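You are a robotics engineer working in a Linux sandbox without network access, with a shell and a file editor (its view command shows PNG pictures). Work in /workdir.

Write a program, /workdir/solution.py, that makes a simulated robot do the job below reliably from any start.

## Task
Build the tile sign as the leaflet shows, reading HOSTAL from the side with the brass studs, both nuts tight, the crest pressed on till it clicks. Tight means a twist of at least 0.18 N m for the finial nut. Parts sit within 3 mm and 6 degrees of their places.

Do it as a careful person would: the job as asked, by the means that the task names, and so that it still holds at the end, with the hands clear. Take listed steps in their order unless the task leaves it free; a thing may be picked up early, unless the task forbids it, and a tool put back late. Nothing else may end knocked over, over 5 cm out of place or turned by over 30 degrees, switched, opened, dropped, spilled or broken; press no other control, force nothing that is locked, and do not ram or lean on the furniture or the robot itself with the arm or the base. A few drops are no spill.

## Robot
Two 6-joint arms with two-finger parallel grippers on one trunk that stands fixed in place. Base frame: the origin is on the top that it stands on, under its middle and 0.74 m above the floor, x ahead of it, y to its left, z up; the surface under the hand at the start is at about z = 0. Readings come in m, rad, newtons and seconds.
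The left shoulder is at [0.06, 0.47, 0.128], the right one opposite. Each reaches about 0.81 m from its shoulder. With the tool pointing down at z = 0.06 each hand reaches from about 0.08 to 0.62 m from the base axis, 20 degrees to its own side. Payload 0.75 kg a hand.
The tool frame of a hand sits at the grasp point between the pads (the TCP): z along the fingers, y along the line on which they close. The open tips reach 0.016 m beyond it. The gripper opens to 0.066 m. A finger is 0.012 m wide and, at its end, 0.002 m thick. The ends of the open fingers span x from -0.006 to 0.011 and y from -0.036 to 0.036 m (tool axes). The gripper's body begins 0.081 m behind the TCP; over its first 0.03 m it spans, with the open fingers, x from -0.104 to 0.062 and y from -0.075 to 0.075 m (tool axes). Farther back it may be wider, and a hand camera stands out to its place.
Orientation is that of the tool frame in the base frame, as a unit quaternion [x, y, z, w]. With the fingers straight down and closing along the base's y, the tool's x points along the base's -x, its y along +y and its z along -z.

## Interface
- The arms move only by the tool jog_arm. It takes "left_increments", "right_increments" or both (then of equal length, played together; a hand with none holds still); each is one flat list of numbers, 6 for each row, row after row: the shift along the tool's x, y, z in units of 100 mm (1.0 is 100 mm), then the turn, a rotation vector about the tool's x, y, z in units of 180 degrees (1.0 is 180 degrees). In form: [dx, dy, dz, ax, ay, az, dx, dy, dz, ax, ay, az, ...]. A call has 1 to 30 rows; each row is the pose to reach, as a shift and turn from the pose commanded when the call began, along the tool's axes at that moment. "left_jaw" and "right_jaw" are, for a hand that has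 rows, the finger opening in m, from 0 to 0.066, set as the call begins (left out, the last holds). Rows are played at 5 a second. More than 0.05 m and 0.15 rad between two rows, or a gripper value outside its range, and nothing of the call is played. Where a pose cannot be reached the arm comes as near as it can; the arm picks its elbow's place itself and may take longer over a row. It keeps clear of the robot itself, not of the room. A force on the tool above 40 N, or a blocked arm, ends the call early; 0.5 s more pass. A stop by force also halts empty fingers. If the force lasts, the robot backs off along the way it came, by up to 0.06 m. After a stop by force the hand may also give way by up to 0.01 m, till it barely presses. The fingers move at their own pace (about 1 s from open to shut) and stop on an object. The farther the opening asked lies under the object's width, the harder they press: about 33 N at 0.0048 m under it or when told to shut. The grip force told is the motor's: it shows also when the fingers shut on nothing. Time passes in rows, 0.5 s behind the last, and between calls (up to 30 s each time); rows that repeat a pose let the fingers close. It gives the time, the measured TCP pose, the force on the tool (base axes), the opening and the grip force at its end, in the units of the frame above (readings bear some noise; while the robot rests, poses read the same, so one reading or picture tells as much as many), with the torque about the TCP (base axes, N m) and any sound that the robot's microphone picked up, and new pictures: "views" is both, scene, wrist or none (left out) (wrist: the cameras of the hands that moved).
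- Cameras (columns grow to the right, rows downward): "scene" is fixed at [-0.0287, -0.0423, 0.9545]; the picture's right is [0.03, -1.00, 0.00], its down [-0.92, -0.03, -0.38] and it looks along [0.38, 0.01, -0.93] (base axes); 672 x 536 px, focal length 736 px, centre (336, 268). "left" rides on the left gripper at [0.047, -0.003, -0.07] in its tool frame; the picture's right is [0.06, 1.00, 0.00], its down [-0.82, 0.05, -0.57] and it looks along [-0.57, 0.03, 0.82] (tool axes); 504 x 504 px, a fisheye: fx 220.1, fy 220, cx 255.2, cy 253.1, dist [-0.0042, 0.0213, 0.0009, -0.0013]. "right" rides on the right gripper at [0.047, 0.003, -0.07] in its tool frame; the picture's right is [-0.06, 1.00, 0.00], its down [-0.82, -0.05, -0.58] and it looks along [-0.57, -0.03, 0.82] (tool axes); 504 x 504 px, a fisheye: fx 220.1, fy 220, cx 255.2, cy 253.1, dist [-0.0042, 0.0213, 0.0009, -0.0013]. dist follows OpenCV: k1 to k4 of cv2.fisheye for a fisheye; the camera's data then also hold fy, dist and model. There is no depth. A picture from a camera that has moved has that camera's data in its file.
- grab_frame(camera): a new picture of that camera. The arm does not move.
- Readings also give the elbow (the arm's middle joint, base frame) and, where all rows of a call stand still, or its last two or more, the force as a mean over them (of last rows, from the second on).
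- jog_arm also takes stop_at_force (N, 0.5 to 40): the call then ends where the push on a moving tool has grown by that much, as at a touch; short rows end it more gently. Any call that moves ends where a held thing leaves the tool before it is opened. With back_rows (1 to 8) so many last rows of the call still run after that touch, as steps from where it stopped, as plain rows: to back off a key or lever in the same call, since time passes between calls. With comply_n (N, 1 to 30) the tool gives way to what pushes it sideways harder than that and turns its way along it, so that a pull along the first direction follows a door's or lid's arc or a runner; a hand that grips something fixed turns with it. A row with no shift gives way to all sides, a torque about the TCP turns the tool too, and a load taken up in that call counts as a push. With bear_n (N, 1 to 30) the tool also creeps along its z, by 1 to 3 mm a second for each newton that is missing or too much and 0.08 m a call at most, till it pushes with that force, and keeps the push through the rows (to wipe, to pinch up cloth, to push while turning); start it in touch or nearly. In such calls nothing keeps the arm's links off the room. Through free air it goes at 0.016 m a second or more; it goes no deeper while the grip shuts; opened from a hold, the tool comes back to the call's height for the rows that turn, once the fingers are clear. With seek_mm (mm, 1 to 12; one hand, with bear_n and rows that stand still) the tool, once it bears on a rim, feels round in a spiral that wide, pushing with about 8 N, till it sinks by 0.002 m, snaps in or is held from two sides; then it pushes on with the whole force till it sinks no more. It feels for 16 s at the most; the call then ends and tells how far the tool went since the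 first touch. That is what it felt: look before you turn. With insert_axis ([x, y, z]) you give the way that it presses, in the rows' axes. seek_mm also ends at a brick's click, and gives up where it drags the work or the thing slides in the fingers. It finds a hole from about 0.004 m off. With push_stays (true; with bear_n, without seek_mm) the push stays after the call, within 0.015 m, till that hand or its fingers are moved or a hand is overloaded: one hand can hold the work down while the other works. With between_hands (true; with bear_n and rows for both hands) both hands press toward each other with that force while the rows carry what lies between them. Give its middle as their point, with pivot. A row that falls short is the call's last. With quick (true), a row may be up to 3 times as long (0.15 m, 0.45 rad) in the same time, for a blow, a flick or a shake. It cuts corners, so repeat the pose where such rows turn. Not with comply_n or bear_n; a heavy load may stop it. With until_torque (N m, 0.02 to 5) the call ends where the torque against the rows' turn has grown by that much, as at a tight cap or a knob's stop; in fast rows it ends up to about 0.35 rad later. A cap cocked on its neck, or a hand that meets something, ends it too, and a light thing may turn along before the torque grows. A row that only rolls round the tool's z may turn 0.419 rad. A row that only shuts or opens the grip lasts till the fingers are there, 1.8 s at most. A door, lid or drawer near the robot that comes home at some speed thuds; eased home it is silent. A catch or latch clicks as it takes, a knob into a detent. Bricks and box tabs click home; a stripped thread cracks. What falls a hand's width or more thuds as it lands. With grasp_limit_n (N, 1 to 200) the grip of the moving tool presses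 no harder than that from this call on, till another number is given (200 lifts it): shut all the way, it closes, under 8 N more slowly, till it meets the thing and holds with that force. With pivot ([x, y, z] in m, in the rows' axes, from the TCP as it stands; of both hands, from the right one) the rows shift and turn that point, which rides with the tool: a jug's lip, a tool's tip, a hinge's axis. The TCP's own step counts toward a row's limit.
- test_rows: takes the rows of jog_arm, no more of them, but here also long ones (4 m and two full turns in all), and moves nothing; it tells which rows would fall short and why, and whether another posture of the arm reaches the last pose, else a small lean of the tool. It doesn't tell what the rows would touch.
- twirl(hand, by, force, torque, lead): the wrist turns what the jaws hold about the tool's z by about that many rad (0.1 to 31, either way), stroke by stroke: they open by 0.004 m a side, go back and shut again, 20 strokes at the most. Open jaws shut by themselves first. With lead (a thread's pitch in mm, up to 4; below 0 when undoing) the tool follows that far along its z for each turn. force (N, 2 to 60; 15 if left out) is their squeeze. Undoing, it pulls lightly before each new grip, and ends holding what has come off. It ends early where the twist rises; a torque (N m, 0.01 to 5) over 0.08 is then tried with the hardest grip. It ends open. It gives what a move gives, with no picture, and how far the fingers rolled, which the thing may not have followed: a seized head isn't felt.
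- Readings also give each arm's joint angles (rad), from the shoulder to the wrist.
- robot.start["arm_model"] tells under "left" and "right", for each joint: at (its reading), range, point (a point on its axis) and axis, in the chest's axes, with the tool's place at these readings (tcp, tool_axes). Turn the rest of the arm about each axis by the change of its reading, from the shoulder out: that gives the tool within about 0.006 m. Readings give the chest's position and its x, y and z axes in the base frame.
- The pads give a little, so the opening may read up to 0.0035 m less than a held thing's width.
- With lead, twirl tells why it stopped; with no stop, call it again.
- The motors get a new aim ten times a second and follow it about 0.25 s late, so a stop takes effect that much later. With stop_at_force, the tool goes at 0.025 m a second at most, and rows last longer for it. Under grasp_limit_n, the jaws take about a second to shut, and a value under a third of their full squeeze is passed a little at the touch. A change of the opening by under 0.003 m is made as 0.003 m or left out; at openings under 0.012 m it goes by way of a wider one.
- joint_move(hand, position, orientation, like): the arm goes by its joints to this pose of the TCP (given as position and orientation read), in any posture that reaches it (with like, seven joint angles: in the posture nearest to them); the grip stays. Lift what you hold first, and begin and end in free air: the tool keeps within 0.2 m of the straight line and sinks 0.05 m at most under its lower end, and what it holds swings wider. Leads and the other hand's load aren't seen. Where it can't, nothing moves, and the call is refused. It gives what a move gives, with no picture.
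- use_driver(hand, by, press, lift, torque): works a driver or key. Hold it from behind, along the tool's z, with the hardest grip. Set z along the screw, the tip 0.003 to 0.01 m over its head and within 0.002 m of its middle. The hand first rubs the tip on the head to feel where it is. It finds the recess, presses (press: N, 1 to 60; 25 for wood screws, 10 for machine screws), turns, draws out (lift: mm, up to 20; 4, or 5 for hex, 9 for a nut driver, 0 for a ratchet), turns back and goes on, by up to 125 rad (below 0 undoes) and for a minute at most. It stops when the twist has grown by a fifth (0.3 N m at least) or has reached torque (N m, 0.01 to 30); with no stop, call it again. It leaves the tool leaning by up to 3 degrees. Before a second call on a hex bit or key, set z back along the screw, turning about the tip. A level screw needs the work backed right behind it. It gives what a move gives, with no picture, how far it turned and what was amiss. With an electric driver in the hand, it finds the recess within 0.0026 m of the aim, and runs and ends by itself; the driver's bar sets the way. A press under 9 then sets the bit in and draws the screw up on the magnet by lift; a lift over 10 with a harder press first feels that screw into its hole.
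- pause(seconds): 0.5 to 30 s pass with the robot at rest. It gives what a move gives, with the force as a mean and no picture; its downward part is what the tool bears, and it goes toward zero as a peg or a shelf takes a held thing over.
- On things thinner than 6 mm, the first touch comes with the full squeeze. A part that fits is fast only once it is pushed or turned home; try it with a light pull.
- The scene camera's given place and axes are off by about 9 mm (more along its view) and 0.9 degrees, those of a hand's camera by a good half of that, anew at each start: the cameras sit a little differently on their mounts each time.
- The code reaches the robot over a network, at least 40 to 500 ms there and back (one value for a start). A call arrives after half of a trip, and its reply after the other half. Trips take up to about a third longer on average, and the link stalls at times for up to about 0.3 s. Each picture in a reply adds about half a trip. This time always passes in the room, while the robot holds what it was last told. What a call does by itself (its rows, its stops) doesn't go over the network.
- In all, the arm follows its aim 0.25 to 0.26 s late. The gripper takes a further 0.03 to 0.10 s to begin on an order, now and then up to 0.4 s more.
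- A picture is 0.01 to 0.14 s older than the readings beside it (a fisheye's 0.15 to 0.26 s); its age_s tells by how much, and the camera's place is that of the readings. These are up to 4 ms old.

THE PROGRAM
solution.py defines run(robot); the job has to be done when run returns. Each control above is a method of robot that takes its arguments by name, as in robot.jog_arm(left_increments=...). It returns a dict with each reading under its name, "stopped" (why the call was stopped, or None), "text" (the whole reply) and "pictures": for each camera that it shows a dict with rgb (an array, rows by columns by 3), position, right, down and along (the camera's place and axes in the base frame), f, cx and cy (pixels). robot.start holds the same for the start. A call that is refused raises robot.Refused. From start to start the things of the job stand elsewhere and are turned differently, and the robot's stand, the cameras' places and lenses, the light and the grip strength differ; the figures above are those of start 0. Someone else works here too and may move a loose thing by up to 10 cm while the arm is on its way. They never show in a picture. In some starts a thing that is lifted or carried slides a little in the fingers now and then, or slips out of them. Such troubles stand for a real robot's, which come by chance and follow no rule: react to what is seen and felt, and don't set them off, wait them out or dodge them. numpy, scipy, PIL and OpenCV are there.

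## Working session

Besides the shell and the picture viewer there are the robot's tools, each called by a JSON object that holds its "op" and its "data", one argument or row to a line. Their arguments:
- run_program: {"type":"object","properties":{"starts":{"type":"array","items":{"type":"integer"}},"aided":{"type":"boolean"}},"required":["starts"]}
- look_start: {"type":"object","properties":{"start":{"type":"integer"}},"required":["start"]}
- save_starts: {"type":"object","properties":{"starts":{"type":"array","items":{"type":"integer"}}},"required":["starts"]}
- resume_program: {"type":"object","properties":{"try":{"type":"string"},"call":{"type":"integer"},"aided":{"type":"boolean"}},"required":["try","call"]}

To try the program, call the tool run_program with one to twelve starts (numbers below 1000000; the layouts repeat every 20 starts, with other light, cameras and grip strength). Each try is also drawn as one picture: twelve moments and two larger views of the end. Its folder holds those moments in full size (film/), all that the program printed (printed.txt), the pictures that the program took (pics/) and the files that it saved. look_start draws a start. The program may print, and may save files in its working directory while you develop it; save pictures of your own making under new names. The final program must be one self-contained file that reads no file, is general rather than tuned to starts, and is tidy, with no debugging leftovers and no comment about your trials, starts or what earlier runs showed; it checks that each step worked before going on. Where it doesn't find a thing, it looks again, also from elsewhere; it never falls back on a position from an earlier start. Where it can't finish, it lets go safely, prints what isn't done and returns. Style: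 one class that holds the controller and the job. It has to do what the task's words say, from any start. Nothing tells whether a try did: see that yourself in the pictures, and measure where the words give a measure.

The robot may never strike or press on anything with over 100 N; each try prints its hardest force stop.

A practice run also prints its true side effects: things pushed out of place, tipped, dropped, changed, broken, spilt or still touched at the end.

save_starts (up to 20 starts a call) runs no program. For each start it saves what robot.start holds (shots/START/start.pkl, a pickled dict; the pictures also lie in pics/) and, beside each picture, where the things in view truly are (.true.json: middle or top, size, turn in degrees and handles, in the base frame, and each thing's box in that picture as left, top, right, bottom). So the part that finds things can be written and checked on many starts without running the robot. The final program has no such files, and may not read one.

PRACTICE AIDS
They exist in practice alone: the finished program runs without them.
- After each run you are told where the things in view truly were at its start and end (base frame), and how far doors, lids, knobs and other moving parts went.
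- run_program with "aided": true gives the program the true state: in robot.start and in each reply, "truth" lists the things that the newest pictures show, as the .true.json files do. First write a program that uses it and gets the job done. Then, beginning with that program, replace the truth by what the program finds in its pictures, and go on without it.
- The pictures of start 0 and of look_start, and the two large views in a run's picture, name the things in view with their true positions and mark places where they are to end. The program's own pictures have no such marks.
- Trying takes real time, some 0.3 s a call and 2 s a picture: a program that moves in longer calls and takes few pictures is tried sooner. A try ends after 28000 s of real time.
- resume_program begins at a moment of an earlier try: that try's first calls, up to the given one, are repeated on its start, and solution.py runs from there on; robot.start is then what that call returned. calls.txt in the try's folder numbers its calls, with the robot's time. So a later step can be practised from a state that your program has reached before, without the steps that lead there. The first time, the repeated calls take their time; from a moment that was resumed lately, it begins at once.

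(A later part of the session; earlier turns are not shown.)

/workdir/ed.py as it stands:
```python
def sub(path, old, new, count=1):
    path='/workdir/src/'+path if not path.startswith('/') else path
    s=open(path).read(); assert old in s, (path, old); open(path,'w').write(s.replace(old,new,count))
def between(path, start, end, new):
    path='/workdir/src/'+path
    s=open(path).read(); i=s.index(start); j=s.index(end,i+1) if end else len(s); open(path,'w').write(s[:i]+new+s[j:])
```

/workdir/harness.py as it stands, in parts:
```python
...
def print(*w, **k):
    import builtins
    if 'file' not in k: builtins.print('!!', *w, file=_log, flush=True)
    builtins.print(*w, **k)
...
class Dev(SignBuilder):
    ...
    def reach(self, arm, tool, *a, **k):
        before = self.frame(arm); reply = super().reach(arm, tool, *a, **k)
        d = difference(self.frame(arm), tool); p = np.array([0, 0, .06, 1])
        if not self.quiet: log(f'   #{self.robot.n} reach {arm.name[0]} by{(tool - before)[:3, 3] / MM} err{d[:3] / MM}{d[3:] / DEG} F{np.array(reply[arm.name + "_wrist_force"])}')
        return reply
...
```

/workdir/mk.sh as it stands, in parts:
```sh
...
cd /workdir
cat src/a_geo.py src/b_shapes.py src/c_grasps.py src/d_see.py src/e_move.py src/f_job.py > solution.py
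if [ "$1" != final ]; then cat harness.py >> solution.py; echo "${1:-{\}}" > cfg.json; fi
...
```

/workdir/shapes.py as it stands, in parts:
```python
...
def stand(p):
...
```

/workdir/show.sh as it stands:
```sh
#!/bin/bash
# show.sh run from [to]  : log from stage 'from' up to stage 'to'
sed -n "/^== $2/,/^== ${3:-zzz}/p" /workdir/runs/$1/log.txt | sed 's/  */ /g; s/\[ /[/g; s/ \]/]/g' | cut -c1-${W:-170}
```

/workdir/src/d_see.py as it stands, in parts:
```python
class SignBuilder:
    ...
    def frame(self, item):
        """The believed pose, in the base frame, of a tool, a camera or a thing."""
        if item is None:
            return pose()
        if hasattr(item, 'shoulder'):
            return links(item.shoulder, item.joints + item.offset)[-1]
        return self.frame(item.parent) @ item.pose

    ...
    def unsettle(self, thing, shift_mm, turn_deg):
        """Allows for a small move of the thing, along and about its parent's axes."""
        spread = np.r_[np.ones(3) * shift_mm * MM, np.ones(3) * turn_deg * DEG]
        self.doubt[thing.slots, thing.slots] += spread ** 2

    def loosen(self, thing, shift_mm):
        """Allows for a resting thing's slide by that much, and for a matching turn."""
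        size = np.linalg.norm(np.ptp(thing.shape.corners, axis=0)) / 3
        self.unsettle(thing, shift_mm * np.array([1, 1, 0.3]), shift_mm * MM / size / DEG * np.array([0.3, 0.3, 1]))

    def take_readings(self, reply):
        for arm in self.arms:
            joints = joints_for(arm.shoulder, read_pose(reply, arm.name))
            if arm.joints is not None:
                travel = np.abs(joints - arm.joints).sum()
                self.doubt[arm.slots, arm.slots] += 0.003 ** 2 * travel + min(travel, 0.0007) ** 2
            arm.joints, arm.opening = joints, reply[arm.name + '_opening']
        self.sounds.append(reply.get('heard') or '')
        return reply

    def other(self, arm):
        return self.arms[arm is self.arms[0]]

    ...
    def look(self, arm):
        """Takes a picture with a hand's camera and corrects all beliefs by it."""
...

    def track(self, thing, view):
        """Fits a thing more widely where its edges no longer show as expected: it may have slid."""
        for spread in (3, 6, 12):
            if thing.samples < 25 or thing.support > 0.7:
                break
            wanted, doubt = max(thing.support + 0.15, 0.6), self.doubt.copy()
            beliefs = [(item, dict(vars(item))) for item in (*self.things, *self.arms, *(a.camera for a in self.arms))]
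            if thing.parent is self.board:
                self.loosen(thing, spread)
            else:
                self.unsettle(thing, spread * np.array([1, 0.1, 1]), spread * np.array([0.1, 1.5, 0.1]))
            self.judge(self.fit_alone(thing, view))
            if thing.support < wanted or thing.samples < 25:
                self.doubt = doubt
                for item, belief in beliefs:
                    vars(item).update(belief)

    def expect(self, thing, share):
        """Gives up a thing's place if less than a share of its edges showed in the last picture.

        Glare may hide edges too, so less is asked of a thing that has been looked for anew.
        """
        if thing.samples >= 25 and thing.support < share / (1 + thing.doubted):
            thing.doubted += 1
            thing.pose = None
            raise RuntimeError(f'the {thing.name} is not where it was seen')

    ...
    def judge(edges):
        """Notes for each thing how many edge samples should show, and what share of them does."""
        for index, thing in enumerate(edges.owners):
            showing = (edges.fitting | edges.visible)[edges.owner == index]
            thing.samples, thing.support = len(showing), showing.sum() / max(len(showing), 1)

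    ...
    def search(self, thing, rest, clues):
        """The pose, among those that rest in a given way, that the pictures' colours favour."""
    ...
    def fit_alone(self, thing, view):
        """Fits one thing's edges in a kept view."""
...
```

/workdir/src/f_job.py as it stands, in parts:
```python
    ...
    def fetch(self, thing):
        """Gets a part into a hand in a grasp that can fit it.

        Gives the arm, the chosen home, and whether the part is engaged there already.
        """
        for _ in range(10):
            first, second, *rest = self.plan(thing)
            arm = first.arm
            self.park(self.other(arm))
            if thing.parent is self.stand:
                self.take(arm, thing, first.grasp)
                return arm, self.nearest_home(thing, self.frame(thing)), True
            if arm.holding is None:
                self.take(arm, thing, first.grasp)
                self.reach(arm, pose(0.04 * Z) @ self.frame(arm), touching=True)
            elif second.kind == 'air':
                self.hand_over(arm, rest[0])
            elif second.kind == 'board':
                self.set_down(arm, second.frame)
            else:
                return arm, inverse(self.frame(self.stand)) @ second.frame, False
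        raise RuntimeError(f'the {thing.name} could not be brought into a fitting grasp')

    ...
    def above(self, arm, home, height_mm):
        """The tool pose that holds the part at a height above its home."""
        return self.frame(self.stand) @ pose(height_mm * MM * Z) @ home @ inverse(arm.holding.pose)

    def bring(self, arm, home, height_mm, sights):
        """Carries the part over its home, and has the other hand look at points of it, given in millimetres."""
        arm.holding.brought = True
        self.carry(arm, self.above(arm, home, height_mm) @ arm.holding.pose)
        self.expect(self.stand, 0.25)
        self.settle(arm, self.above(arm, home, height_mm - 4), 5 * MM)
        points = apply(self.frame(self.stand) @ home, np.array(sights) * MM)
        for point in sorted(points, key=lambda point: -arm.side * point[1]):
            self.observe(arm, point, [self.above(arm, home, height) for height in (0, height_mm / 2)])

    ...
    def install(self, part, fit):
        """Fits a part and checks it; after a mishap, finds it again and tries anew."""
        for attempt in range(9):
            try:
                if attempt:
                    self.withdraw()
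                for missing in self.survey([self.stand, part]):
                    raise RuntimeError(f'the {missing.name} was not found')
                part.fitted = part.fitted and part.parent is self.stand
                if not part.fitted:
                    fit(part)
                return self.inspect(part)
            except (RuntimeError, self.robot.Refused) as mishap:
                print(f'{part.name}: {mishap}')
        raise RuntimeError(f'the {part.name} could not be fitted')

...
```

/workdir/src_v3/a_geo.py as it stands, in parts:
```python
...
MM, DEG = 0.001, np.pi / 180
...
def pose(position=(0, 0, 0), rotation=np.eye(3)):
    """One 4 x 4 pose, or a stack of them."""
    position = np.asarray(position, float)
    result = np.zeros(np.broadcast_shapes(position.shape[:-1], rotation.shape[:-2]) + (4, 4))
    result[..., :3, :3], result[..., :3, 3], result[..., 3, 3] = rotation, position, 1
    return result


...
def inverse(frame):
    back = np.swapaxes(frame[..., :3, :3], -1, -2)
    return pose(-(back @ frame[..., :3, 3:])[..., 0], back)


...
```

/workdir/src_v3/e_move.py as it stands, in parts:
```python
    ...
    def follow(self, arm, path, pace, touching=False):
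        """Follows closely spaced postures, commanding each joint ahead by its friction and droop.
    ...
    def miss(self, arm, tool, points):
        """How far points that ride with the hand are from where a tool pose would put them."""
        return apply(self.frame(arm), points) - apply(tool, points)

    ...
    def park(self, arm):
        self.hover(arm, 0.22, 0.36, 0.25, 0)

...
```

```bash
cd /workdir; cat > supp.py <<'E'
import re,sys,glob,numpy as np
rows=[]
for f in sys.argv[1:]:
    for l in open(f):
        m=re.search(r'look(\d+) (\w) .*stand:(\d+)/(\d+)',l)
        if m: rows.append((int(m[3]),int(m[4]),f.split('/')[1],int(m[1])))
a=np.array([r[:2] for r in rows])
for lo,hi in((15,40),(40,80),(80,150),(150,250),(250,999)):
    s=a[(a[:,1]>=lo)&(a[:,1]<hi),0]; print(lo,hi,len(s),np.percentile(s,[0,1,5,25,50]))
print([r for r in rows if r[0]<56 and r[1]>=40])
E
python supp.py runs/028*/log.txt; python supp.py runs/025*/log.txt | cut -c1-900
```

```text
15 40 5 [55.   55.04 55.2  56.   75.  ]
40 80 21 [62.  63.8 71.  78.  91. ]
80 150 186 [37.   51.75 69.25 90.   94.  ]
150 250 255 [58.  68.  75.4 88.  92. ]
250 999 389 [53. 59. 63. 78. 90.]
[(37, 127, '028_start25', 97), (39, 120, '028_start25', 99), (54, 81, '028_start25', 105), (55, 119, '028_start28', 133), (53, 308, '028_start38', 141)]
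15 40 4 [92.   92.09 92.45 94.25 95.  ]
40 80 33 [13.   17.16 38.6  77.   88.  ]
80 150 187 [44.   47.86 53.9  69.5  85.  ]
150 250 357 [13.  49.8 71.8 81.  85. ]
250 999 469 [36. 49. 52. 71. 82.]
[(52, 176, '025_start24', 46), (52, 401, '025_start24', 142), (52, 370, '025_start24', 143), (49, 380, '025_start24', 144), (50, 367, '025_start24', 145), (51, 390, '025_start24', 146), (49, 371, '025_start24', 147), (51, 384, '025_start24', 148), (50, 376, '025_start24', 149), (54, 306, '025_start24', 153), (26, 47, '025_start27', 149), (53, 430, '025_start27', 152), (54, 360, '025_start31', 145), (55, 329, '025_start31', 146), (52, 357, '025_start31', 148), (53, 332, '025_start31', 149), (55, 361, '025_start31', 150), (53, 334, '025_start31', 151), (52, 344, '025_start31', 152), (50, 339, '025_start33', 127), (49, 336, '025_start33', 128), (46, 326, '025_start33', 129), (49, 325, '025_start33', 130), (49, 329, '025_start33', 131), (50, 319, '025_start33', 132), (51, 321, '025_start33', 133), (50, 309, '025_start33', 134), (53, 135, '025_start33', 137), (55, 276, '025_start33', 146), (4
```

```bash
cd /workdir; for r in 27 38 22 23 25 28; do for s in 'first nut' 'second nut'; do ./show.sh 028_start$r "$s" | grep -B4 -m1 ' roll ' | grep 'creep\|look' | tail -2 | cut -c1-120; done; done; sed -n '/def finger_edges/,/def edge_slopes/p' src/d_see.py | tail -32
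```

```text
 #419 look110 r stand:95/150 first:68/69 first nut@[0. -176.7 104.2][1.5 0.7 -151.]
 #522 look127 l stand:96/97 bar:58/24 secon:88/73 second nut@[0.4 177.2 103.7][-0.4 0. -120.3]
 #523 look128 r stand:85/474 L:48/31 secon:79/24 second nut@[0.2 177.3 104.][-0.4 -0.2 -120.2]
 #357 look96 l stand:99/103 bar:59/22 first:77/66 first nut@[0.5 176.9 103.7][1.4 -2.4 -149.5]
 #358 look97 r stand:94/184 first:88/16 first nut@[0.3 177.1 104.2][1.5 -2.6 -149.4]
 #557 look128 l stand:98/198 secon:94/16 second nut@[0.4 -177.3 103.9][-0.1 0. 90.2]
 #558 look129 r stand:98/199 secon:80/66 second nut@[-0. -177. 103.4][-0.4 -0.6 90.2]
 #317 look93 l stand:90/191 first:82/65 first nut@[-0. 177.4 103.7][0.2 -0.6 89.9]
 #318 look94 r stand:71/181 first:81/16 first nut@[0.2 177.3 103.4][0.5 -0.4 89.9]
 #413 look110 l stand:94/481 second nut@[0.1 -177.8 104.3][-0.3 0.3 29.9]
 #414 look111 r stand:97/96 secon:80/66 second nut@[-0. -177.5 103.7][0.1 0.2 30.2]
 #392 look102 l stand:89/178 first nut@[-0.1 -177.4 104.4][-1.2 0.4 179.5]
 #393 look103 r stand:98/189 first:80/64 first nut@[-0.3 -177.3 103.9][-1.3 0.5 179.4]
 #490 look120 l stand:96/90 secon:76/66 second nut@[0. 176.5 106.3][-0.5 -0.6 90.]
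 #491 look121 r stand:95/175 second nut@[-0. 176.5 106.4][-0.6 -0.6 90.1]
 #394 look101 r stand:77/87 crest:56/73 first nut@[-5. 189.8 102.1][0.4 -1.6 -120.1]
 #627 look158 l stand:95/315 L:52/21 second nut@[-0.3 -176.9 103.1][-0.4 -1.1 -150.2]
 #628 look159 r stand:96/107 bar:50/20 secon:87/63 second nut@[0.2 -177.2 103.3][-0.1 -0.7 -150.4]
 #418 look103 l stand:95/105 first:72/64 first nut@[0.4 176.6 104.3][-1.9 1.8 150.3]
 #419 look104 r stand:96/186 first:95/19 first nut@[0.5 176.6 104.2][-1.8 1.7 150.3]
 #514 look120 l stand:100/177 second nut@[0.2 -176.8 106.1][1. 0.9 -179.9]
 #515 look121 r stand:97/197 secon:75/65 second nut@[0.3 -176.6 105.7][2.2 1.6 -179.7]
        return Record(owners=[arm], owner=np.zeros(len(points), int), points=points, pixels=pixels,
                      normals=normals, steps=np.tile((70.0, 60, 50), (len(points), 1)), hues=np.zeros(3), glow=0)

    def thing_edges(self, view, things):
        """Samples of the things' edges that should show, each with its expected step in colour."""
        camera, scene = self.frame(view.camera), self.scene(view)
        eye = camera[:3, 3]
        edges = np.vstack([thing.shape.edges @ frame[:3, :3].T + np.outer((1, 0, 0, 0), frame[:3, 3])
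                           for thing, frame in zip(things, map(self.frame, things))])
        owner = np.repeat(np.arange(len(things)), [len(thing.shape.edges) for thing in things])
        facing = np.einsum('nkc,nc->nk', edges[:, 2:], eye - edges[:, 0]) > 0
        sharp = (edges[:, 2] * edges[:, 3]).sum(1) < 0.6
        kept = np.flatnonzero((facing[:, 0] != facing[:, 1]) | (facing[:, 0] & sharp))
        pixels, normals = self.in_picture(view.camera, edges[kept, 0], edges[kept, 1])
        shown = sample(view.free, pixels) > 0.99
        lines = edges[kept[shown], 0] - eye
        shown[shown] = cast(scene, eye, unit(lines))[0] > np.linalg.norm(lines, axis=1) - 0.4 * MM
        kept, pixels, normals = kept[shown], pixels[shown], normals[shown]
        cells = np.column_stack([pixels // 2.5, np.arctan2(*normals.T) % np.pi // 0.8, owner[kept]])
        apart = np.unique(cells, axis=0, return_index=True)[1]
        kept, pixels, normals = kept[apart], pixels[apart], normals[apart]
        beside = pixels + np.array([-1.6, -0.35, 0.35, 1.6])[:, None, None] * normals
        _, paint, colour = cast(scene, eye, sight_lines(view.camera.lens, beside.reshape(-1, 2)) @ camera[:3, :3].T)
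        colour = colour.reshape(4, -1, 3)
        outer, step, other = np.linalg.norm(np.diff(colour, axis=0), axis=2)
        clean = (step > 22) & (outer + other < 0.5 * step) & (paint.reshape(4, -1) != PAINT['unknown']).all(0)
        behind, ahead = colour[1:3, clean]
        return Record(owners=things, owner=owner[kept[clean]], points=edges[kept[clean], 0], pixels=pixels[clean],
                      normals=normals[clean], steps=ahead - behind, hues=unit(ahead + behind),
                      glow=(behind - ahead).sum(1) / (behind + ahead).sum(1))

    def edge_slopes(self, camera, edges):
```

```bash
cd /workdir; python - <<'E'
from ed import *
between('d_see.py', "    def track(self, thing, view):", "    def expect(", '''    def track(self, thing, view):
        """Fits a thing more widely where its edges no longer show as expected: it may have slid.

        The stand's dark edges show poorly and are easily taken for shadows, so it is slower to follow.
        """
        samples, support = (100, 0.5) if thing is self.stand else (25, 0.7)
        for spread in (3, 6, 12):
            if thing.samples < samples or thing.support > support:
                break
            wanted, doubt = max(thing.support + 0.15, 0.6), self.doubt.copy()
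            beliefs = [(item, dict(vars(item))) for item in (*self.things, *self.arms, *(a.camera for a in self.arms))]
            if thing.parent is self.board:
                self.loosen(thing, spread)
            else:
                self.unsettle(thing, spread * np.array([1, 0.1, 1]), spread * np.array([0.1, 1.5, 0.1]))
            self.judge(self.fit_alone(thing, view))
            if thing.support < wanted or thing.samples < samples:
                self.doubt = doubt
                for item, belief in beliefs:
                    vars(item).update(belief)

''')
sub('d_see.py', """        self.unsettle(thing, shift_mm * np.array([1, 1, 0.3]), shift_mm * MM / size / DEG * np.array([0.3, 0.3, 1]))
""", """        rock = 0.02 if thing is self.stand else 0.3
        self.unsettle(thing, shift_mm * np.array([1, 1, rock]), shift_mm * MM / size / DEG * np.array([rock, rock, 1]))
""")
sub('f_job.py', '''        """The tool pose that holds the part at a height above its home."""
        return self.frame(self.stand) @ pose(height_mm * MM * Z) @ home @ inverse(arm.holding.pose)
''', '''        """The tool pose that holds the part at a height above its home; the crest's home shares the bar's play."""
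        play = self.bar.pose[:2, 3] if arm.holding is self.crest else (0, 0)
        return self.frame(self.stand) @ pose((*play, height_mm * MM)) @ home @ inverse(arm.holding.pose)
''')
sub('f_job.py', "        self.expect(self.stand, 0.25)\n", "        self.expect(self.stand, 0.45)\n")
sub('f_job.py', """        for arm in self.arms:
            self.look(arm)

    def enter""", """        for arm in self.arms:
            self.look(arm)
            self.expect(self.stand, 0.45)

    def enter""")
sub('f_job.py', """            self.park(self.other(arm))
        seat =""", """            self.reach(arm, self.above(arm, home, 1), 0.003, touching=True)
            if self.miss(arm, self.above(arm, home, 0), np.zeros(3))[2] < 4 * MM:
                self.stand.pose = None
                raise RuntimeError(f'the {nut.name} sank beside its stud')
            self.park(self.other(arm))
        seat =""")
sub('f_job.py', '''        """Fits a part and checks it; after a mishap, finds it again and tries anew."""
''', '''        """Fits a part and checks it; after a mishap, finds it again and tries anew."""
        self.stand.doubted = 0
''')
E
./mk.sh '{"save":1}'
```

```text
(no output)
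```

{"op": "run_program", "data": {
  "starts": [41,49,50,52,54,56,57,59]
}}

```text
start 41: the program ran to its end; ended at 956 s after 540 calls; force stops 0; side effects: none; picture: runs/029_start41/film.png
truly, at the start (base frame, m): sign stand middle [0.366, -0.089, 0.067], turned -89.0 degrees; blue letter tile middle [0.362, 0.251, 0.05], turned -89.0 degrees; yellow letter tile middle [0.419, -0.344, 0.05], turned -89.0 degrees; green letter tile middle [0.37, -0.429, 0.05], turned -89.0 degrees; orange letter tile middle [0.313, 0.165, 0.05], turned -89.0 degrees; red letter tile middle [0.413, 0.166, 0.05], turned -89.0 degrees; purple letter tile middle [0.319, -0.345, 0.05], turned -89.0 degrees; top bar middle [0.256, -0.09, 0.032], turned -89.0 degrees; finial nut middle [0.314, 0.286, 0.027], turned 119.0 degrees; finial nut middle [0.451, -0.049, 0.027], turned -59.0 degrees; flower crest middle [0.481, -0.369, 0.022], turned 172.0 degrees; beige work board middle [0.361, -0.089, 0.013], turned -89.0 degrees; tile sign leaflet middle [0.64, -0.1, 0.133], turned -90.0 degrees
truly, at the end (base frame, m): sign stand middle [0.366, -0.089, 0.067], turned -89.0 degrees; blue letter tile middle [0.365, 0.051, 0.066], turned -89.0 degrees; yellow letter tile middle [0.365, -0.005, 0.066], turned -90.0 degrees; green letter tile middle [0.366, -0.061, 0.066], turned -90.0 degrees; orange letter tile middle [0.367, -0.116, 0.066], turned -90.0 degrees; red letter tile middle [0.367, -0.173, 0.066], turned -90.0 degrees; purple letter tile middle [0.368, -0.229, 0.066], turned -90.0 degrees; top bar middle [0.366, -0.09, 0.114], turned -89.0 degrees; finial nut middle [0.364, 0.088, 0.125], turned 82.0 degrees; finial nut middle [0.368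, -0.266, 0.125], turned 145.0 degrees; flower crest middle [0.366, -0.09, 0.145], turned 91.0 degrees; beige work board middle [0.361, -0.089, 0.013], turned -89.0 degrees
The sign is built.
calls 540 looks 133 real 693

start 49: the program ran to its end; ended at 943 s after 608 calls; force stops 0; side effects: none; picture: runs/029_start49/film.png
truly, at the start (base frame, m): sign stand middle [0.346, 0.034, 0.067], turned -89.0 degrees; blue letter tile middle [0.338, 0.374, 0.05], turned -89.0 degrees; yellow letter tile middle [0.402, -0.22, 0.05], turned -89.0 degrees; green letter tile middle [0.354, -0.306, 0.05], turned -89.0 degrees; orange letter tile middle [0.29, 0.288, 0.05], turned -89.0 degrees; red letter tile middle [0.39, 0.29, 0.05], turned -89.0 degrees; purple letter tile middle [0.302, -0.222, 0.05], turned -89.0 degrees; top bar middle [0.236, 0.032, 0.032], turned -89.0 degrees; finial nut middle [0.422, 0.066, 0.027], turned 76.0 degrees; finial nut middle [0.251, -0.33, 0.027], turned 71.0 degrees; flower crest middle [0.446, -0.315, 0.022], turned -172.0 degrees; beige work board middle [0.341, 0.034, 0.013], turned -89.0 degrees; tile sign leaflet middle [0.638, 0.016, 0.133], turned -91.0 degrees
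truly, at the end (base frame, m): sign stand middle [0.346, 0.034, 0.067], turned -89.0 degrees; blue letter tile middle [0.343, 0.174, 0.066], turned -89.0 degrees; yellow letter tile middle [0.344, 0.119, 0.066], turned -89.0 degrees; green letter tile middle [0.346, 0.062, 0.066], turned -88.0 degrees; orange letter tile middle [0.347, 0.006, 0.066], turned -88.0 degrees; red letter tile middle [0.348, -0.05, 0.066], turned -90.0 degrees; purple letter tile middle [0.35, -0.105, 0.066], turned -89.0 degrees; top bar middle [0.346, 0.033, 0.114], turned -89.0 degrees; finial nut middle [0.342, 0.211, 0.125], turned -160.0 degrees; finial nut middle [0.35, -0.143, 0.125], turned 67.0 degrees; flower crest middle [0.346, 0.033, 0.145], turned 92.0 degrees; beige work board middle [0.341, 0.034, 0.013], turned -89.0 degrees
The sign is built.
calls 608 looks 135 real 721

start 50: the program ran to its end; ended at 2361 s after 1279 calls; force stops 0; side effects: none; picture: runs/029_start50/film.png
truly, at the start (base frame, m): sign stand middle [0.345, 0.081, 0.067], turned -91.0 degrees; blue letter tile middle [0.35, 0.421, 0.05], turned -91.0 degrees; yellow letter tile middle [0.392, -0.174, 0.05], turned -91.0 degrees; green letter tile middle [0.341, -0.259, 0.05], turned -91.0 degrees; orange letter tile middle [0.299, 0.337, 0.05], turned -91.0 degrees; red letter tile middle [0.399, 0.336, 0.05], turned -91.0 degrees; purple letter tile middle [0.292, -0.173, 0.05], turned -91.0 degrees; top bar middle [0.235, 0.083, 0.032], turned -91.0 degrees; finial nut middle [0.422, 0.087, 0.027], turned 177.0 degrees; finial nut middle [0.203, -0.18, 0.027], turned 113.0 degrees; flower crest middle [0.434, -0.126, 0.022], turned -117.0 degrees; beige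 work board middle [0.34, 0.081, 0.013], turned -91.0 degrees; tile sign leaflet middle [0.635, 0.018, 0.133], turned -91.0 degrees
truly, at the end (base frame, m): sign stand middle [0.346, 0.08, 0.067], turned -91.0 degrees; blue letter tile middle [0.348, 0.219, 0.066], turned -91.0 degrees; yellow letter tile middle [0.348, 0.164, 0.066], turned -91.0 degrees; green letter tile middle [0.347, 0.108, 0.066], turned -91.0 degrees; orange letter tile middle [0.346, 0.051, 0.066], turned -91.0 degrees; red letter tile middle [0.346, -0.005, 0.066], turned -91.0 degrees; purple letter tile middle [0.344, -0.06, 0.066], turned -90.0 degrees; top bar middle [0.346, 0.08, 0.114], turned -91.0 degrees; finial nut middle [0.349, 0.257, 0.125], turned -52.0 degrees; finial nut middle [0.344, -0.097, 0.125], turned 104.0 degrees; flower crest middle [0.346, 0.08, 0.145], turned 89.0 degrees; beige work board middle [0.341, 0.081, 0.013], turned -91.0 degrees
bar: the bar would not go in
bar: the bar would not go in
bar: the bar would not go in
bar: the bar would not go in
bar: the bar would not go in
The sign is built.
calls 1279 looks 294 real 1441

start 52: the program ran to its end; ended at 1064 s after 617 calls; force stops 0; side effects: none; picture: runs/029_start52/film.png
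truly, at the start (base frame, m): sign stand middle [0.359, 0.025, 0.067], turned -89.0 degrees; blue letter tile middle [0.353, 0.365, 0.05], turned -89.0 degrees; yellow letter tile middle [0.413, -0.229, 0.05], turned -89.0 degrees; green letter tile middle [0.364, -0.315, 0.05], turned -89.0 degrees; orange letter tile middle [0.305, 0.28, 0.05], turned -89.0 degrees; red letter tile middle [0.405, 0.281, 0.05], turned -89.0 degrees; purple letter tile middle [0.313, -0.23, 0.05], turned -89.0 degrees; top bar middle [0.249, 0.024, 0.032], turned -89.0 degrees; finial nut middle [0.199, 0.113, 0.027], turned -74.0 degrees; finial nut middle [0.276, -0.226, 0.027], turned 32.0 degrees; flower crest middle [0.453, -0.303, 0.022], turned -47.0 degrees; beige work board middle [0.354, 0.025, 0.013], turned -89.0 degrees; tile sign leaflet middle [0.641, 0.009, 0.133], turned -90.0 degrees
truly, at the end (base frame, m): sign stand middle [0.359, 0.025, 0.067], turned -89.0 degrees; blue letter tile middle [0.357, 0.166, 0.066], turned -89.0 degrees; yellow letter tile middle [0.357, 0.11, 0.066], turned -89.0 degrees; green letter tile middle [0.358, 0.054, 0.066], turned -89.0 degrees; orange letter tile middle [0.359, -0.002, 0.066], turned -88.0 degrees; red letter tile middle [0.36, -0.059, 0.066], turned -88.0 degrees; purple letter tile middle [0.361, -0.115, 0.066], turned -90.0 degrees; top bar middle [0.359, 0.026, 0.114], turned -89.0 degrees; finial nut middle [0.356, 0.202, 0.125], turned -73.0 degrees; finial nut middle [0.361, -0.152, 0.125], turned -14.0 degrees; flower crest middle [0.359, 0.026, 0.145], turned 91.0 degrees; beige work board middle [0.354, 0.025, 0.013], turned -89.0 degrees
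The sign is built.
calls 617 looks 146 real 794

start 54: the program ran to its end; ended at 1186 s after 656 calls; force stops 0; side effects: none; picture: runs/029_start54/film.png
truly, at the start (base frame, m): sign stand middle [0.367, -0.091, 0.067], turned -90.0 degrees; blue letter tile middle [0.366, 0.249, 0.05], turned -90.0 degrees; yellow letter tile middle [0.417, -0.346, 0.05], turned -90.0 degrees; green letter tile middle [0.367, -0.431, 0.05], turned -90.0 degrees; orange letter tile middle [0.316, 0.164, 0.05], turned -90.0 degrees; red letter tile middle [0.416, 0.164, 0.05], turned -90.0 degrees; purple letter tile middle [0.317, -0.346, 0.05], turned -90.0 degrees; top bar middle [0.257, -0.091, 0.032], turned -90.0 degrees; finial nut middle [0.405, 0.247, 0.027], turned 29.0 degrees; finial nut middle [0.162, -0.076, 0.011], turned -78.0 degrees; flower crest middle [0.462, 0.128, 0.022], turned 96.0 degrees; beige work board middle [0.362, -0.091, 0.013], turned -90.0 degrees; tile sign leaflet middle [0.64, -0.1, 0.133], turned -90.0 degrees
truly, at the end (base frame, m): sign stand middle [0.367, -0.091, 0.067], turned -90.0 degrees; blue letter tile middle [0.367, 0.048, 0.066], turned -90.0 degrees; yellow letter tile middle [0.367, -0.007, 0.066], turned -91.0 degrees; green letter tile middle [0.367, -0.063, 0.066], turned -90.0 degrees; orange letter tile middle [0.367, -0.12, 0.066], turned -90.0 degrees; red letter tile middle [0.367, -0.175, 0.066], turned -90.0 degrees; purple letter tile middle [0.366, -0.232, 0.066], turned -89.0 degrees; top bar middle [0.366, -0.091, 0.114], turned -90.0 degrees; finial nut middle [0.366, 0.086, 0.125], turned -19.0 degrees; finial nut middle [0.367, -0.268, 0.125], turned -17.0 degrees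; flower crest middle [0.366, -0.091, 0.145], turned 90.0 degrees; beige work board middle [0.362, -0.091, 0.013], turned -90.0 degrees
The sign is built.
calls 656 looks 148 real 836

start 56: the program ran to its end; ended at 1157 s after 713 calls; force stops 1, the hardest at 40 N; side effects: none; picture: runs/029_start56/film.png
truly, at the start (base frame, m): sign stand middle [0.366, 0.012, 0.067], turned -89.0 degrees; blue letter tile middle [0.363, 0.352, 0.05], turned -89.0 degrees; yellow letter tile middle [0.418, -0.243, 0.05], turned -89.0 degrees; green letter tile middle [0.369, -0.328, 0.05], turned -89.0 degrees; orange letter tile middle [0.313, 0.266, 0.05], turned -89.0 degrees; red letter tile middle [0.413, 0.267, 0.05], turned -89.0 degrees; purple letter tile middle [0.318, -0.244, 0.05], turned -89.0 degrees; top bar middle [0.256, 0.011, 0.032], turned -89.0 degrees; finial nut middle [0.492, -0.061, 0.027], turned 19.0 degrees; finial nut middle [0.215, 0.075, 0.027], turned 163.0 degrees; flower crest middle [0.431, -0.334, 0.022], turned 134.0 degrees; beige work board middle [0.361, 0.012, 0.013], turned -89.0 degrees; tile sign leaflet middle [0.64, 0.0, 0.133], turned -90.0 degrees
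truly, at the end (base frame, m): sign stand middle [0.366, 0.016, 0.067], turned -89.0 degrees; blue letter tile middle [0.367, -0.123, 0.066], turned 91.0 degrees; yellow letter tile middle [0.366, -0.068, 0.066], turned 91.0 degrees; green letter tile middle [0.366, -0.012, 0.066], turned 91.0 degrees; orange letter tile middle [0.365, 0.044, 0.066], turned 91.0 degrees; red letter tile middle [0.365, 0.1, 0.066], turned 91.0 degrees; purple letter tile middle [0.365, 0.156, 0.066], turned 89.0 degrees; top bar middle [0.366, 0.016, 0.113], turned -90.0 degrees; finial nut middle [0.368, -0.161, 0.125], turned 103.0 degrees; finial nut middle [0.364, 0.193, 0.125], turned 173.0 degrees; flower crest middle [0.366, 0.016, 0.145], turned 90.0 degrees; beige work board middle [0.361, 0.013, 0.013], turned -89.0 degrees
L: the left arm was stopped: stopped in row 4 (left hand): the force on the tool passed its limit at 40 N (the readings are from after the stop); the commanded pose is now the measured one
L: a pose is out of the left arm's reach
The sign is built.
calls 713 looks 161 real 875

start 57: the program ran to its end; ended at 1262 s after 779 calls; force stops 0; side effects: none; picture: runs/029_start57/film.png
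truly, at the start (base frame, m): sign stand middle [0.353, 0.002, 0.067], turned -87.0 degrees; blue letter tile middle [0.338, 0.341, 0.05], turned -87.0 degrees; yellow letter tile middle [0.414, -0.251, 0.05], turned -87.0 degrees; green letter tile middle [0.368, -0.338, 0.05], turned -87.0 degrees; orange letter tile middle [0.292, 0.254, 0.05], turned -87.0 degrees; red letter tile middle [0.392, 0.259, 0.05], turned -87.0 degrees; purple letter tile middle [0.314, -0.255, 0.05], turned -87.0 degrees; top bar middle [0.243, -0.003, 0.032], turned -87.0 degrees; finial nut middle [0.194, 0.089, 0.027], turned 95.0 degrees; finial nut middle [0.474, -0.038, 0.027], turned 171.0 degrees; flower crest middle [0.476, 0.037, 0.022], turned -137.0 degrees; beige work board middle [0.348, 0.001, 0.013], turned -87.0 degrees; tile sign leaflet middle [0.64, 0.0, 0.133], turned -90.0 degrees
truly, at the end (base frame, m): sign stand middle [0.353, 0.002, 0.067], turned -88.0 degrees; blue letter tile middle [0.346, 0.142, 0.066], turned -88.0 degrees; yellow letter tile middle [0.349, 0.086, 0.066], turned -87.0 degrees; green letter tile middle [0.352, 0.029, 0.066], turned 93.0 degrees; orange letter tile middle [0.354, -0.026, 0.066], turned -87.0 degrees; red letter tile middle [0.356, -0.083, 0.066], turned -88.0 degrees; purple letter tile middle [0.358, -0.139, 0.066], turned -87.0 degrees; top bar middle [0.353, 0.002, 0.113], turned -88.0 degrees; finial nut middle [0.345, 0.178, 0.125], turned 69.0 degrees; finial nut middle [0.36, -0.175, 0.125], turned 102.0 degrees; flower crest middle [0.353, 0.002, 0.145], turned 92.0 degrees
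S: the S slipped out of the fingers
S: a pose is out of the left arm's reach
second nut: the second nut slipped out of the fingers
The sign is built.
calls 779 looks 178 real 921

start 59: the program did not end by itself; ended at 40 s after 30 calls; force stops 0; side effects: none; picture: runs/029_start59/film.png
truly, at the start (base frame, m): sign stand middle [0.302, 0.009, 0.067], turned -89.0 degrees; blue letter tile middle [0.347, 0.328, 0.05], turned -90.0 degrees; yellow letter tile middle [0.398, -0.267, 0.05], turned -90.0 degrees; green letter tile middle [0.348, -0.352, 0.05], turned -90.0 degrees; orange letter tile middle [0.297, 0.243, 0.05], turned -90.0 degrees; red letter tile middle [0.397, 0.243, 0.05], turned -90.0 degrees; purple letter tile middle [0.298, -0.267, 0.05], turned -90.0 degrees; top bar middle [0.238, -0.012, 0.032], turned -90.0 degrees; finial nut middle [0.377, 0.136, 0.027], turned -116.0 degrees; finial nut middle [0.397, 0.061, 0.027], turned -178.0 degrees; flower crest middle [0.457, -0.22, 0.022], turned -171.0 degrees; beige work board middle [0.343, -0.012, 0.013], turned -90.0 degrees; tile sign leaflet middle [0.629, 0.002, 0.133], turned -88.0 degrees
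truly, at the end (base frame, m): sign stand middle [0.302, 0.009, 0.067], turned -89.0 degrees; blue letter tile middle [0.347, 0.328, 0.05], turned -90.0 degrees; yellow letter tile middle [0.398, -0.267, 0.05], turned -90.0 degrees; green letter tile middle [0.348, -0.352, 0.05], turned -90.0 degrees; orange letter tile middle [0.297, 0.243, 0.05], turned -90.0 degrees; red letter tile middle [0.397, 0.243, 0.05], turned -90.0 degrees; purple letter tile middle [0.298, -0.267, 0.05], turned -90.0 degrees; top bar middle [0.238, -0.012, 0.032], turned -90.0 degrees; finial nut middle [0.377, 0.136, 0.027], turned -116.0 degrees; finial nut middle [0.397, 0.061, 0.027], turned -178.0 degrees; flower crest middle [0.457, -0.22, 0.022], turned -171.0 degrees; beige work board middle [0.343, -0.012, 0.013], turned -90.0 degrees
```

```bash
cd /workdir; tail -5 runs/029_start59/printed.txt; tail -25 runs/029_start59/log.txt | cut -c1-170; tail -3 runs/029_start59/calls.txt | cut -c1-200; ls runs/029_start59; free -m; dmesg 2>/dev/null | tail -3
```

```text
   #13 travel l to[222.4 110.  212.9] q[-65.   6.  84.  -1.  89. -66.] droop[-2.  13.  15.1 -2.  -3.6  3.1]
   #14 look7 l 
   #15 travel l to[300.2 109.4 201.6] q[-71.   5.  96.  34.  69. -81.] droop[-1.2 16.4  3.8 -7.   6.5  1.4]
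   #16 look8 l 
   #17 travel l to[420.7 252.  207.5] q[-34.   6.  86.   4.  78. -35.] droop[-0.6 15.2 14.6  2.8 -2.7 -4.3]
   #18 look9 l 
   #19 travel l to[239.5 300.6 194.5] q[-73. -33. 137.  40.  68. -86.] droop[ 4.8 -0.5  7.  -8.4 -0.5  7.8]
   #20 look10 l 
   #21 travel l to[221.2 360.1 246.6] q[-34. -32. 115.  -1.  95. -35.] droop[ 0.5 10.8 11.  -0.  -1.9 -0.8]
   #22 travel r to[ 219.7 -105.9  211.2] q[64.  5. 84.  4. 90. 65.] droop[ 4.2 18.3  8.4 -0.8 -2.7 -0. ]
   #23 look11 r 
   #24 travel r to[ 300.8 -111.5  201.5] q[ 69.   4.  97. -31.  70.  79.] droop[-1.4 15.   5.1  7.7  1.9 -4.2]
   #25 look12 r 
   #26 travel r to[ 420.2 -252.6  207.8] q[32.  6. 87. -2. 79. 34.] droop[-4.2 14.8 12.5  1.6  0.1 -1. ]
   #27 look13 r 
   #28 travel r to[ 238.8 -299.5  195.2] q[ 71. -34. 137. -37.  69.  85.] droop[-0.7 -0.9  5.   6.8  4.   0.3]
   #29 look14 r 
   #30 travel r to[ 221.9 -360.6  245.6] q[ 33. -32. 115.   4.  96.  33.] droop[-0.1  7.1 14.4 -1.9 -5.2 -1.4]
      find leaflet [626.2   3.8   2. ] [-0.02, -0.0, 1.0] 736 788
      find leaflet [652.    5.   -3.5] [0.11, -0.0, 0.99] 325 687
      find stand [300.8   8.5  12.2] [-0.0, -0.0, 1.0] 1897 2171
      find stand [300.3   9.   12.2] [0.0, 0.0, 1.0] 1982 2281
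      find bar [236.  -12.4  22.5] [-0.01, 0.0, 1.0] 704 742
      find bar [235.9 -12.3  22.9] [0.01, -0.0, 1.0] 700 741
      find H [344.6 328.8  11.3] [0.0, 0.0, 1.0] 287 309
28 36.8 s jog_arm
29 37.1 s grab_frame
30 39.7 s jog_arm
calls.txt
film
film.png
log.txt
looks
pics
printed.txt
solution.py
               total        used        free      shared  buff/cache   available
Mem:            3984         345        3568          13         301        3639
Swap:              0           0           0
```

```bash
cd /workdir; W=170 ./show.sh 029_start57 'S ' 'T ' | grep -v 'refit\|creep' | cut -c1-150 | head -120
```

```text
== S at call 106 clock 167.2 real 173
 plan S r:start:14 r:goal:15
 #108 travel l to[219.8 363.6 252.3] q[-35. -32. 115. -1. 95. -35.] droop[-2.4 -3.1 12.9 2.3 0.5 -3.8]
 #109 jaws r 26.0 -> 25.0 0.0N
 #110 travel r to[376.7 -357.3 142.7] q[10. -4. 114. 16. 70. -87.] droop[1. 8.5 2.3 1.6 3.2 -0.4]
 #111 look37 r stand:93/180 S:49/55
 #112 reach r by[-1.4 4.4 -34.3] err[-0.8 -0.9 -4.][-0.1 0.3 0.1] F[0.1 -0.5 1.3]
 #113 reach r by[0.8 0.9 4.] err[-0.4 -0.3 1.1][-0. -0. -0.4] F[0.1 -0.7 -1.5]
 #114 look38 r stand:99/174 S:88/59 A:50/16
 #115 reach r by[0.6 6.5 -21.9] err[0.5 -0.4 -0.6][-0.1 0.1 0.2] F[0.2 -0.1 0.9]
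 #116 reach r by[-0.6 1.9 -5.2] err[-0.2 -0.1 0.5][-0.1 0.1 0.2] F[1.2 -0.1 1.]
 #117 jaws r 0.0 -> 7.0 28.0N
 #118 ** jog_arm {'stopped': 'stopped in row 8 (right hand): the held thing left the tool; the commanded pose is now the measured one'}
!! S: the S slipped out of the fingers
 #121 jaws r 18.0 -> 18.0 0.0N
 #122 reach r by[-0. -14.2 53.1] err[-2.3 -0.2 -0.1][0.1 -0.3 -0.3] F[-0.4 0. -0.8]
 #123 jaws l 66.0 -> 66.0 0.0N
 #124 jaws r 66.0 -> 66.0 0.1N
 #125 look39 l stand:89/177
 #126 travel r to[218.2 -361.3 251.9] q[33. -32. 115. 1. 99. 35.] droop[-2.3 -2.9 9.3 -2.3 1.3 -3.9]
 #127 look40 r stand:94/121
 #128 travel l to[220.2 107.4 214.] q[-67. 6. 84. 0. 89. -67.] droop[-4.7 17.2 6.2 2.3 4.1 -0.8]
 #129 look41 l stand:91/335 A:48/21 L:56/18
 #130 travel l to[298.6 110.6 201.2] q[-71. 5. 96. 35. 69. -81.] droop[-3.5 11.7 5.8 -8.8 5.7 -0.9]
 #131 look42 l stand:91/780
 #132 travel l to[421.3 255. 206.1] q[-34. 6. 86. 6. 78. -36.] droop[6.2 9.8 21.4 -4.2 -3.9 4.]
 #133 look43 l stand:90/221
 #134 travel l to[239. 297.3 196.2] q[-74. -34. 137. 41. 68. -87.] droop[-5.1 -0.6 10.7 -0.3 0.7 -3.7]
 #135 look44 l stand:93/453
 #136 travel l to[222.4 360.1 247.2] q[-35. -31. 115. -0. 96. -35.] droop[-1.4 11.4 12.3 3. -3.1 -5.3]
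 #137 travel r to[220.1 -108. 211.3] q[65. 6. 84. 1. 92. 66.] droop[-0.5 16.5 12.8 -2.1 -3. -4.7]
 #138 look45 r stand:98/357
 #139 travel r to[298.8 -110. 202.5] q[70. 5. 96. -34. 72. 81.] droop[-2.4 9.9 9.7 10.5 -2.3 -4.7]
 #140 look46 r stand:97/762 A:57/23
 #141 travel r to[421.4 -251.9 204.5] q[33. 6. 86. -4. 82. 35.] droop[-2.4 19.8 14.7 -1.8 -3.9 1.1]
 #142 look47 r stand:96/240
 #143 travel r to[236.5 -299.7 195.8] q[72. -33. 137. -40. 71. 86.] droop[11.6 -1.4 7.7 5.3 8.1 3.4]
 #144 look48 r stand:98/483
 #145 travel r to[223.9 -360.8 246.] q[33. -31. 115. 1. 99. 35.] droop[4.5 10.1 13.5 -2. -3.8 4.3]
 find S [371.2 -256.4 35.9] [-0.03, 0.97, 0.23] 240 380
 find S [390.7 -331. 36.3] [-0.05, -1.0, 0.0] 159 354
 plan S r:start:28 r:air:64 l:air:42 l:goal:0
 #146 jaws r 26.0 -> 26.0 0.0N
 #147 travel r to[375.2 -273.2 111.] q[42. 17. 93. -19. 92. 134.] droop[-3. 15.9 12.1 1.3 -3.3 -1.7]
 #148 look49 r S:66/126
 #149 reach r by[-3.3 -6.6 -20.4] err[-0.2 2.7 0.9][0.3 -0. 0.2] F[1.1 0.5 0.5]
 #150 look50 r S:77/127
 #151 reach r by[1.1 -16.6 -19.8] err[1.1 0.6 -0.2][0.1 -0.1 -0.] F[-0.4 0. -0.3]
 #152 reach r by[-0.9 -4.2 -4.6] err[-0.4 -0.2 0.7][0. -0.1 -0.2] F[2.6 1.9 -1.3]
 #153 jaws r 0.0 -> 7.0 28.1N
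 #154 reach r by[0. 0. 40.] err[-0.9 -1.3 -2.2][-0.3 0. -0.2] F[-0.3 -0.5 -2.5]
 plan S r:start:37 r:air:53 l:air:52 l:goal:0
 #158 travel r to[264.8 32.8 305.9] q[51. 21. 60. 51. 80. -64.] droop[6.3 23.2 7. -10.6 5.7 -3.8]
 #159 look51 r stand:82/111 S:84/49 S@[-84.6 10.6 244.5][9.3 -68.3 -140.3]
 #160 travel l to[310.3 129.7 303.9] q[-33. 10. 76. -52. 97. -109.] droop[2.6 16.8 14.5 7.7 0.9 3.9]
 #161 look52 l stand:95/240 S:100/98 S@[-82.9 8. 247.1][9.4 -67.7 -140.6]
 #162 jaws l 26.0 -> 26.0 0.0N
 #164 travel l to[229. 99. 335.1] q[-65. -20. 104. -2. 45. -4.] droop[-6.5 12.9 11.7 10.1 7.4 -4.3]
 #165 look53 l stand:91/317 S:76/46 L:47/17 S@[-82.1 8.2 247.6][9.3 -67.6 -140.9]
 #166 reach l by[13.5 -18.6 -15.2] err[1.5 0.4 -1.7][-0. 0.3 0.2] F[-1.7 3. -2.]
 #167 look54 l stand:93/324 S:93/45 S@[-81.9 8. 247.6][9.2 -67.5 -141.]
 #168 reach l by[5.5 -16.2 -12.] err[-0.4 -0.7 0.7][0. -0. -0.] F[-0.8 1.2 -1.3]
 #169 reach l by[2.3 -3.5 -4.5] err[1.6 0.2 -1.1][0.2 -0.1 0.] F[0.9 1.1 -1.5]
 #170 reach l by[-1.6 -0.2 1.1] err[-2.3 0.3 3.4][-0.6 0.2 0.2] F[0.4 -1.2 0.3]
 #171 reach l by[2.3 -0.3 -3.4] err[1.3 0.4 -3.5][0.6 0. -0.2] F[-0.3 0.8 -0.3]
 #172 reach l by[-1.3 -0.4 3.5] err[0.2 1.2 4.5][-0.4 -0.1 0.1] F[1. 0. -1.8]
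 #173 reach l by[-0.2 -1.2 -4.5] err[-0.1 -2.6 -3.3][-0.1 0.1 0.2] F[1. 0.4 0.8]
 #174 jaws l 0.0 -> 7.0 27.9N
 #175 jaws r 25.0 -> 25.0 0.0N
 #176 reach r by[22. -37.8 33.4] err[3.2 -1.4 0.6][0.5 0.2 -0.7] F[-0.1 -0.7 -2.2]
 #177 travel r to[217.8 -359.6 254.5] q[34. -31. 115. 1. 98. 35.] droop[3.1 -3.8 9.6 0.2 -5.2 1.2]
 plan S l:start:50 l:goal:0
 #179 travel l to[356.4 22.9 185.4] q[-57. 43. 31. -0. 105. -150.] droop[-0.4 20.8 14.8 2.1 0.6 -0.4]
 #180 look55 l stand:90/216 S:95/39 S@[0.7 24.2 103.4][-3.6 0.2 0.5]
!! S: a pose is out of the left arm's reach
 #183 jaws l 0.0 -> 7.0 28.2N
 #184 jaws r 66.0 -> 66.0 0.1N
 plan S l:start:0 l:air:106 r:air:62 r:air:118 l:air:63 l:goal:0
 #187 travel l to[275.6 134.1 290.] q[-30. 3. 126. -110. 90. -2.] droop[1. 13.2 8.9 9. -9.8 -0.6]
 #188 look56 l S@[-94.5 67.3 290.8][-110. -25. -48.8]
 #189 travel r to[306.7 -5.6 305.7] q[47. 13. 70. 47. 72. 104.] droop[-0.7 15.2 16.5 -7.9 2.9 -6.]
 #190 look57 r stand:91/393 S:97/32 L:52/48 S@[-90. 66.5 294.2][-107.7 -27.4 -47.8]
 #191 jaws r 26.0 -> 26.0 0.1N
 #193 travel r to[237. 31.5 333.6] q[74. -1. 93. -29. 31. -18.] droop[2.9 13.3 13. -8.7 9.3 6.3]
 #194 look58 r stand:92/144 S@[-89. 66.6 293.3][-107.6 -27.2 -47.4]
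 #195 reach r by[11.6 21.8 -12.6] err[-0.9 0.2 -2.8][0.1 0.4 -0.] F[-1.5 -2.3 -1.8]
 #196 look59 r stand:91/138 S@[-88.9 66.6 293.2][-107.7 -27.2 -47.4]
 #197 reach r by[10.5 17. -7.4] err[0.4 -0.2 -0.1][0. 0.1 -0.1] F[-1. -3.1 -1.3]
 #198 reach r by[2.2 4.9 -2.6] err[1.4 2. 1.4][0.1 -0.2 0.2] F[-1.4 -1.2 -1.2]
 #199 reach r by[-1.4 -2. -1.4] err[0.1 -1.4 -0.4][0.1 0.4 -0.] F[0.9 2.7 0.6]
 #200 jaws r 0.0 -> 7.0 28.6N
 #201 jaws l 25.0 -> 25.0 0.1N
 #202 reach l by[14.9 50.8 -15.1] err[-0.1 -0.1 1.8][-0.2 0. 0.1] F[0.1 0.4 0.9]
 #203 travel l to[216.3 359.6 249.2] q[-35. -31. 115. 0. 96. -35.] droop[3.2 9.7 14. -5.6 -2. 6.4]
 plan S r:start:64 r:air:80 l:air:100 l:goal:0
 #205 travel r to[282.9 18.6 307.2] q[50. 4. 101. 94. 44. -8.] droop[1.6 19. 7.2 -5.4 -1.7 2.5]
 #206 look60 r stand:97/108 S:21/29 S@[-82.5 14.8 297.5][-64.3 84.7 54.5]
 #207 travel l to[301. 128.4 355.8] q[-49. -10. 85. -14. 69. -83.] droop[3.2 14.4 13.2 -2.4 8.7 6.1]
 #208 look61 l stand:89/153 S:74/153 secon:43/28 S@[-80.9 18.5 294.9][-64.3 85.7 54.6]
 #209 jaws l 26.0 -> 25.0 0.0N
 #211 travel l to[303.8 135.4 281.5] q[-27. 3. 124. -108. 85. 36.] droop[-0.2 12.5 11.8 5.8 -10.2 -0.5]
 #212 look62 l stand:92/122 S@[-80.9 17.7 294.9][-64.2 85.8 54.6]
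 #213 reach l by[-5.5 -24.5 6.5] err[-1.6 -0.5 -0.5][0.1 0. -0.4] F[-1.4 2.4 0.1]
 #214 look63 l stand:93/69 S@[-81. 17.6 295.][-64.1 85.9 54.5]
 #215 reach l by[-2.6 -20.6 4.7] err[-0.6 0.5 0.3][-0.4 -0.1 0.] F[-1.9 1.5 -0.1]
 #216 reach l by[-0.6 -6.4 1.] err[1.3 -0.3 0.1][0.1 0.1 0.2] F[-1.4 1.7 0.5]
 #217 jaws l 0.0 -> 7.0 27.6N
 #218 jaws r 25.0 -> 25.0 0.1N
 #219 reach r by[3.5 -54.1 9.5] err[-0.4 -0.9 1.7][0.3 -0.1 -0.2] F[1.6 2.1 0.1]
 #220 travel r to[216.9 -361.4 253.] q[33. -31. 115. 1. 99. 35.] droop[-1.7 -7.8 14.4 0.6 -7.4 -1.8]
 plan S l:start:101 l:goal:0
 #222 travel l to[356. 28.5 192.5] q[-57. 41. 35. -0. 104. 30.] droop[-1.2 12.5 15.5 2. -6. 1.9]
 #223 look64 l stand:95/221 S:84/38 S@[0.9 31.9 108.][0.9 0.2 0.2]
 #224 reach l by[-1. -2.8 -1.9] err[-0.4 0. -5.8][0.6 0.6 0.2] F[4.2 -6.1 0.8]
 #225 reach l by[0.4 -0. 5.8] err[0.3 0.5 -2.7][0.5 0.2 -0.3] F[1.6 -1.8 -1.1]
 #227 travel r to[262.3 -70.8 107.3] q[72. 3. 135. -127. 32. -48.] droop[0.1 14.8 5. 13.3 -4.7 -13.9]
 #228 look65 r stand:94/476 S:97/115 S@[1.2 29.4 105.5][0.2 -0.1 -0.5]
 #229 reach l by[-1. -1.2 -19.4] err[0.8 -0.9 3.3][-0.4 -0.3 -0.] F[3.8 -5.2 0.9]
 #230 reach l by[-0.8 0.9 -7.3] err[-1. -0.4 1.][-0.4 0. 0.4] F[4.1 -5. 0.5]
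 #232 look66 l stand:96/173 S:97/38 S@[-0.7 27.9 78.2][-0.1 0.1 -0.2]
```

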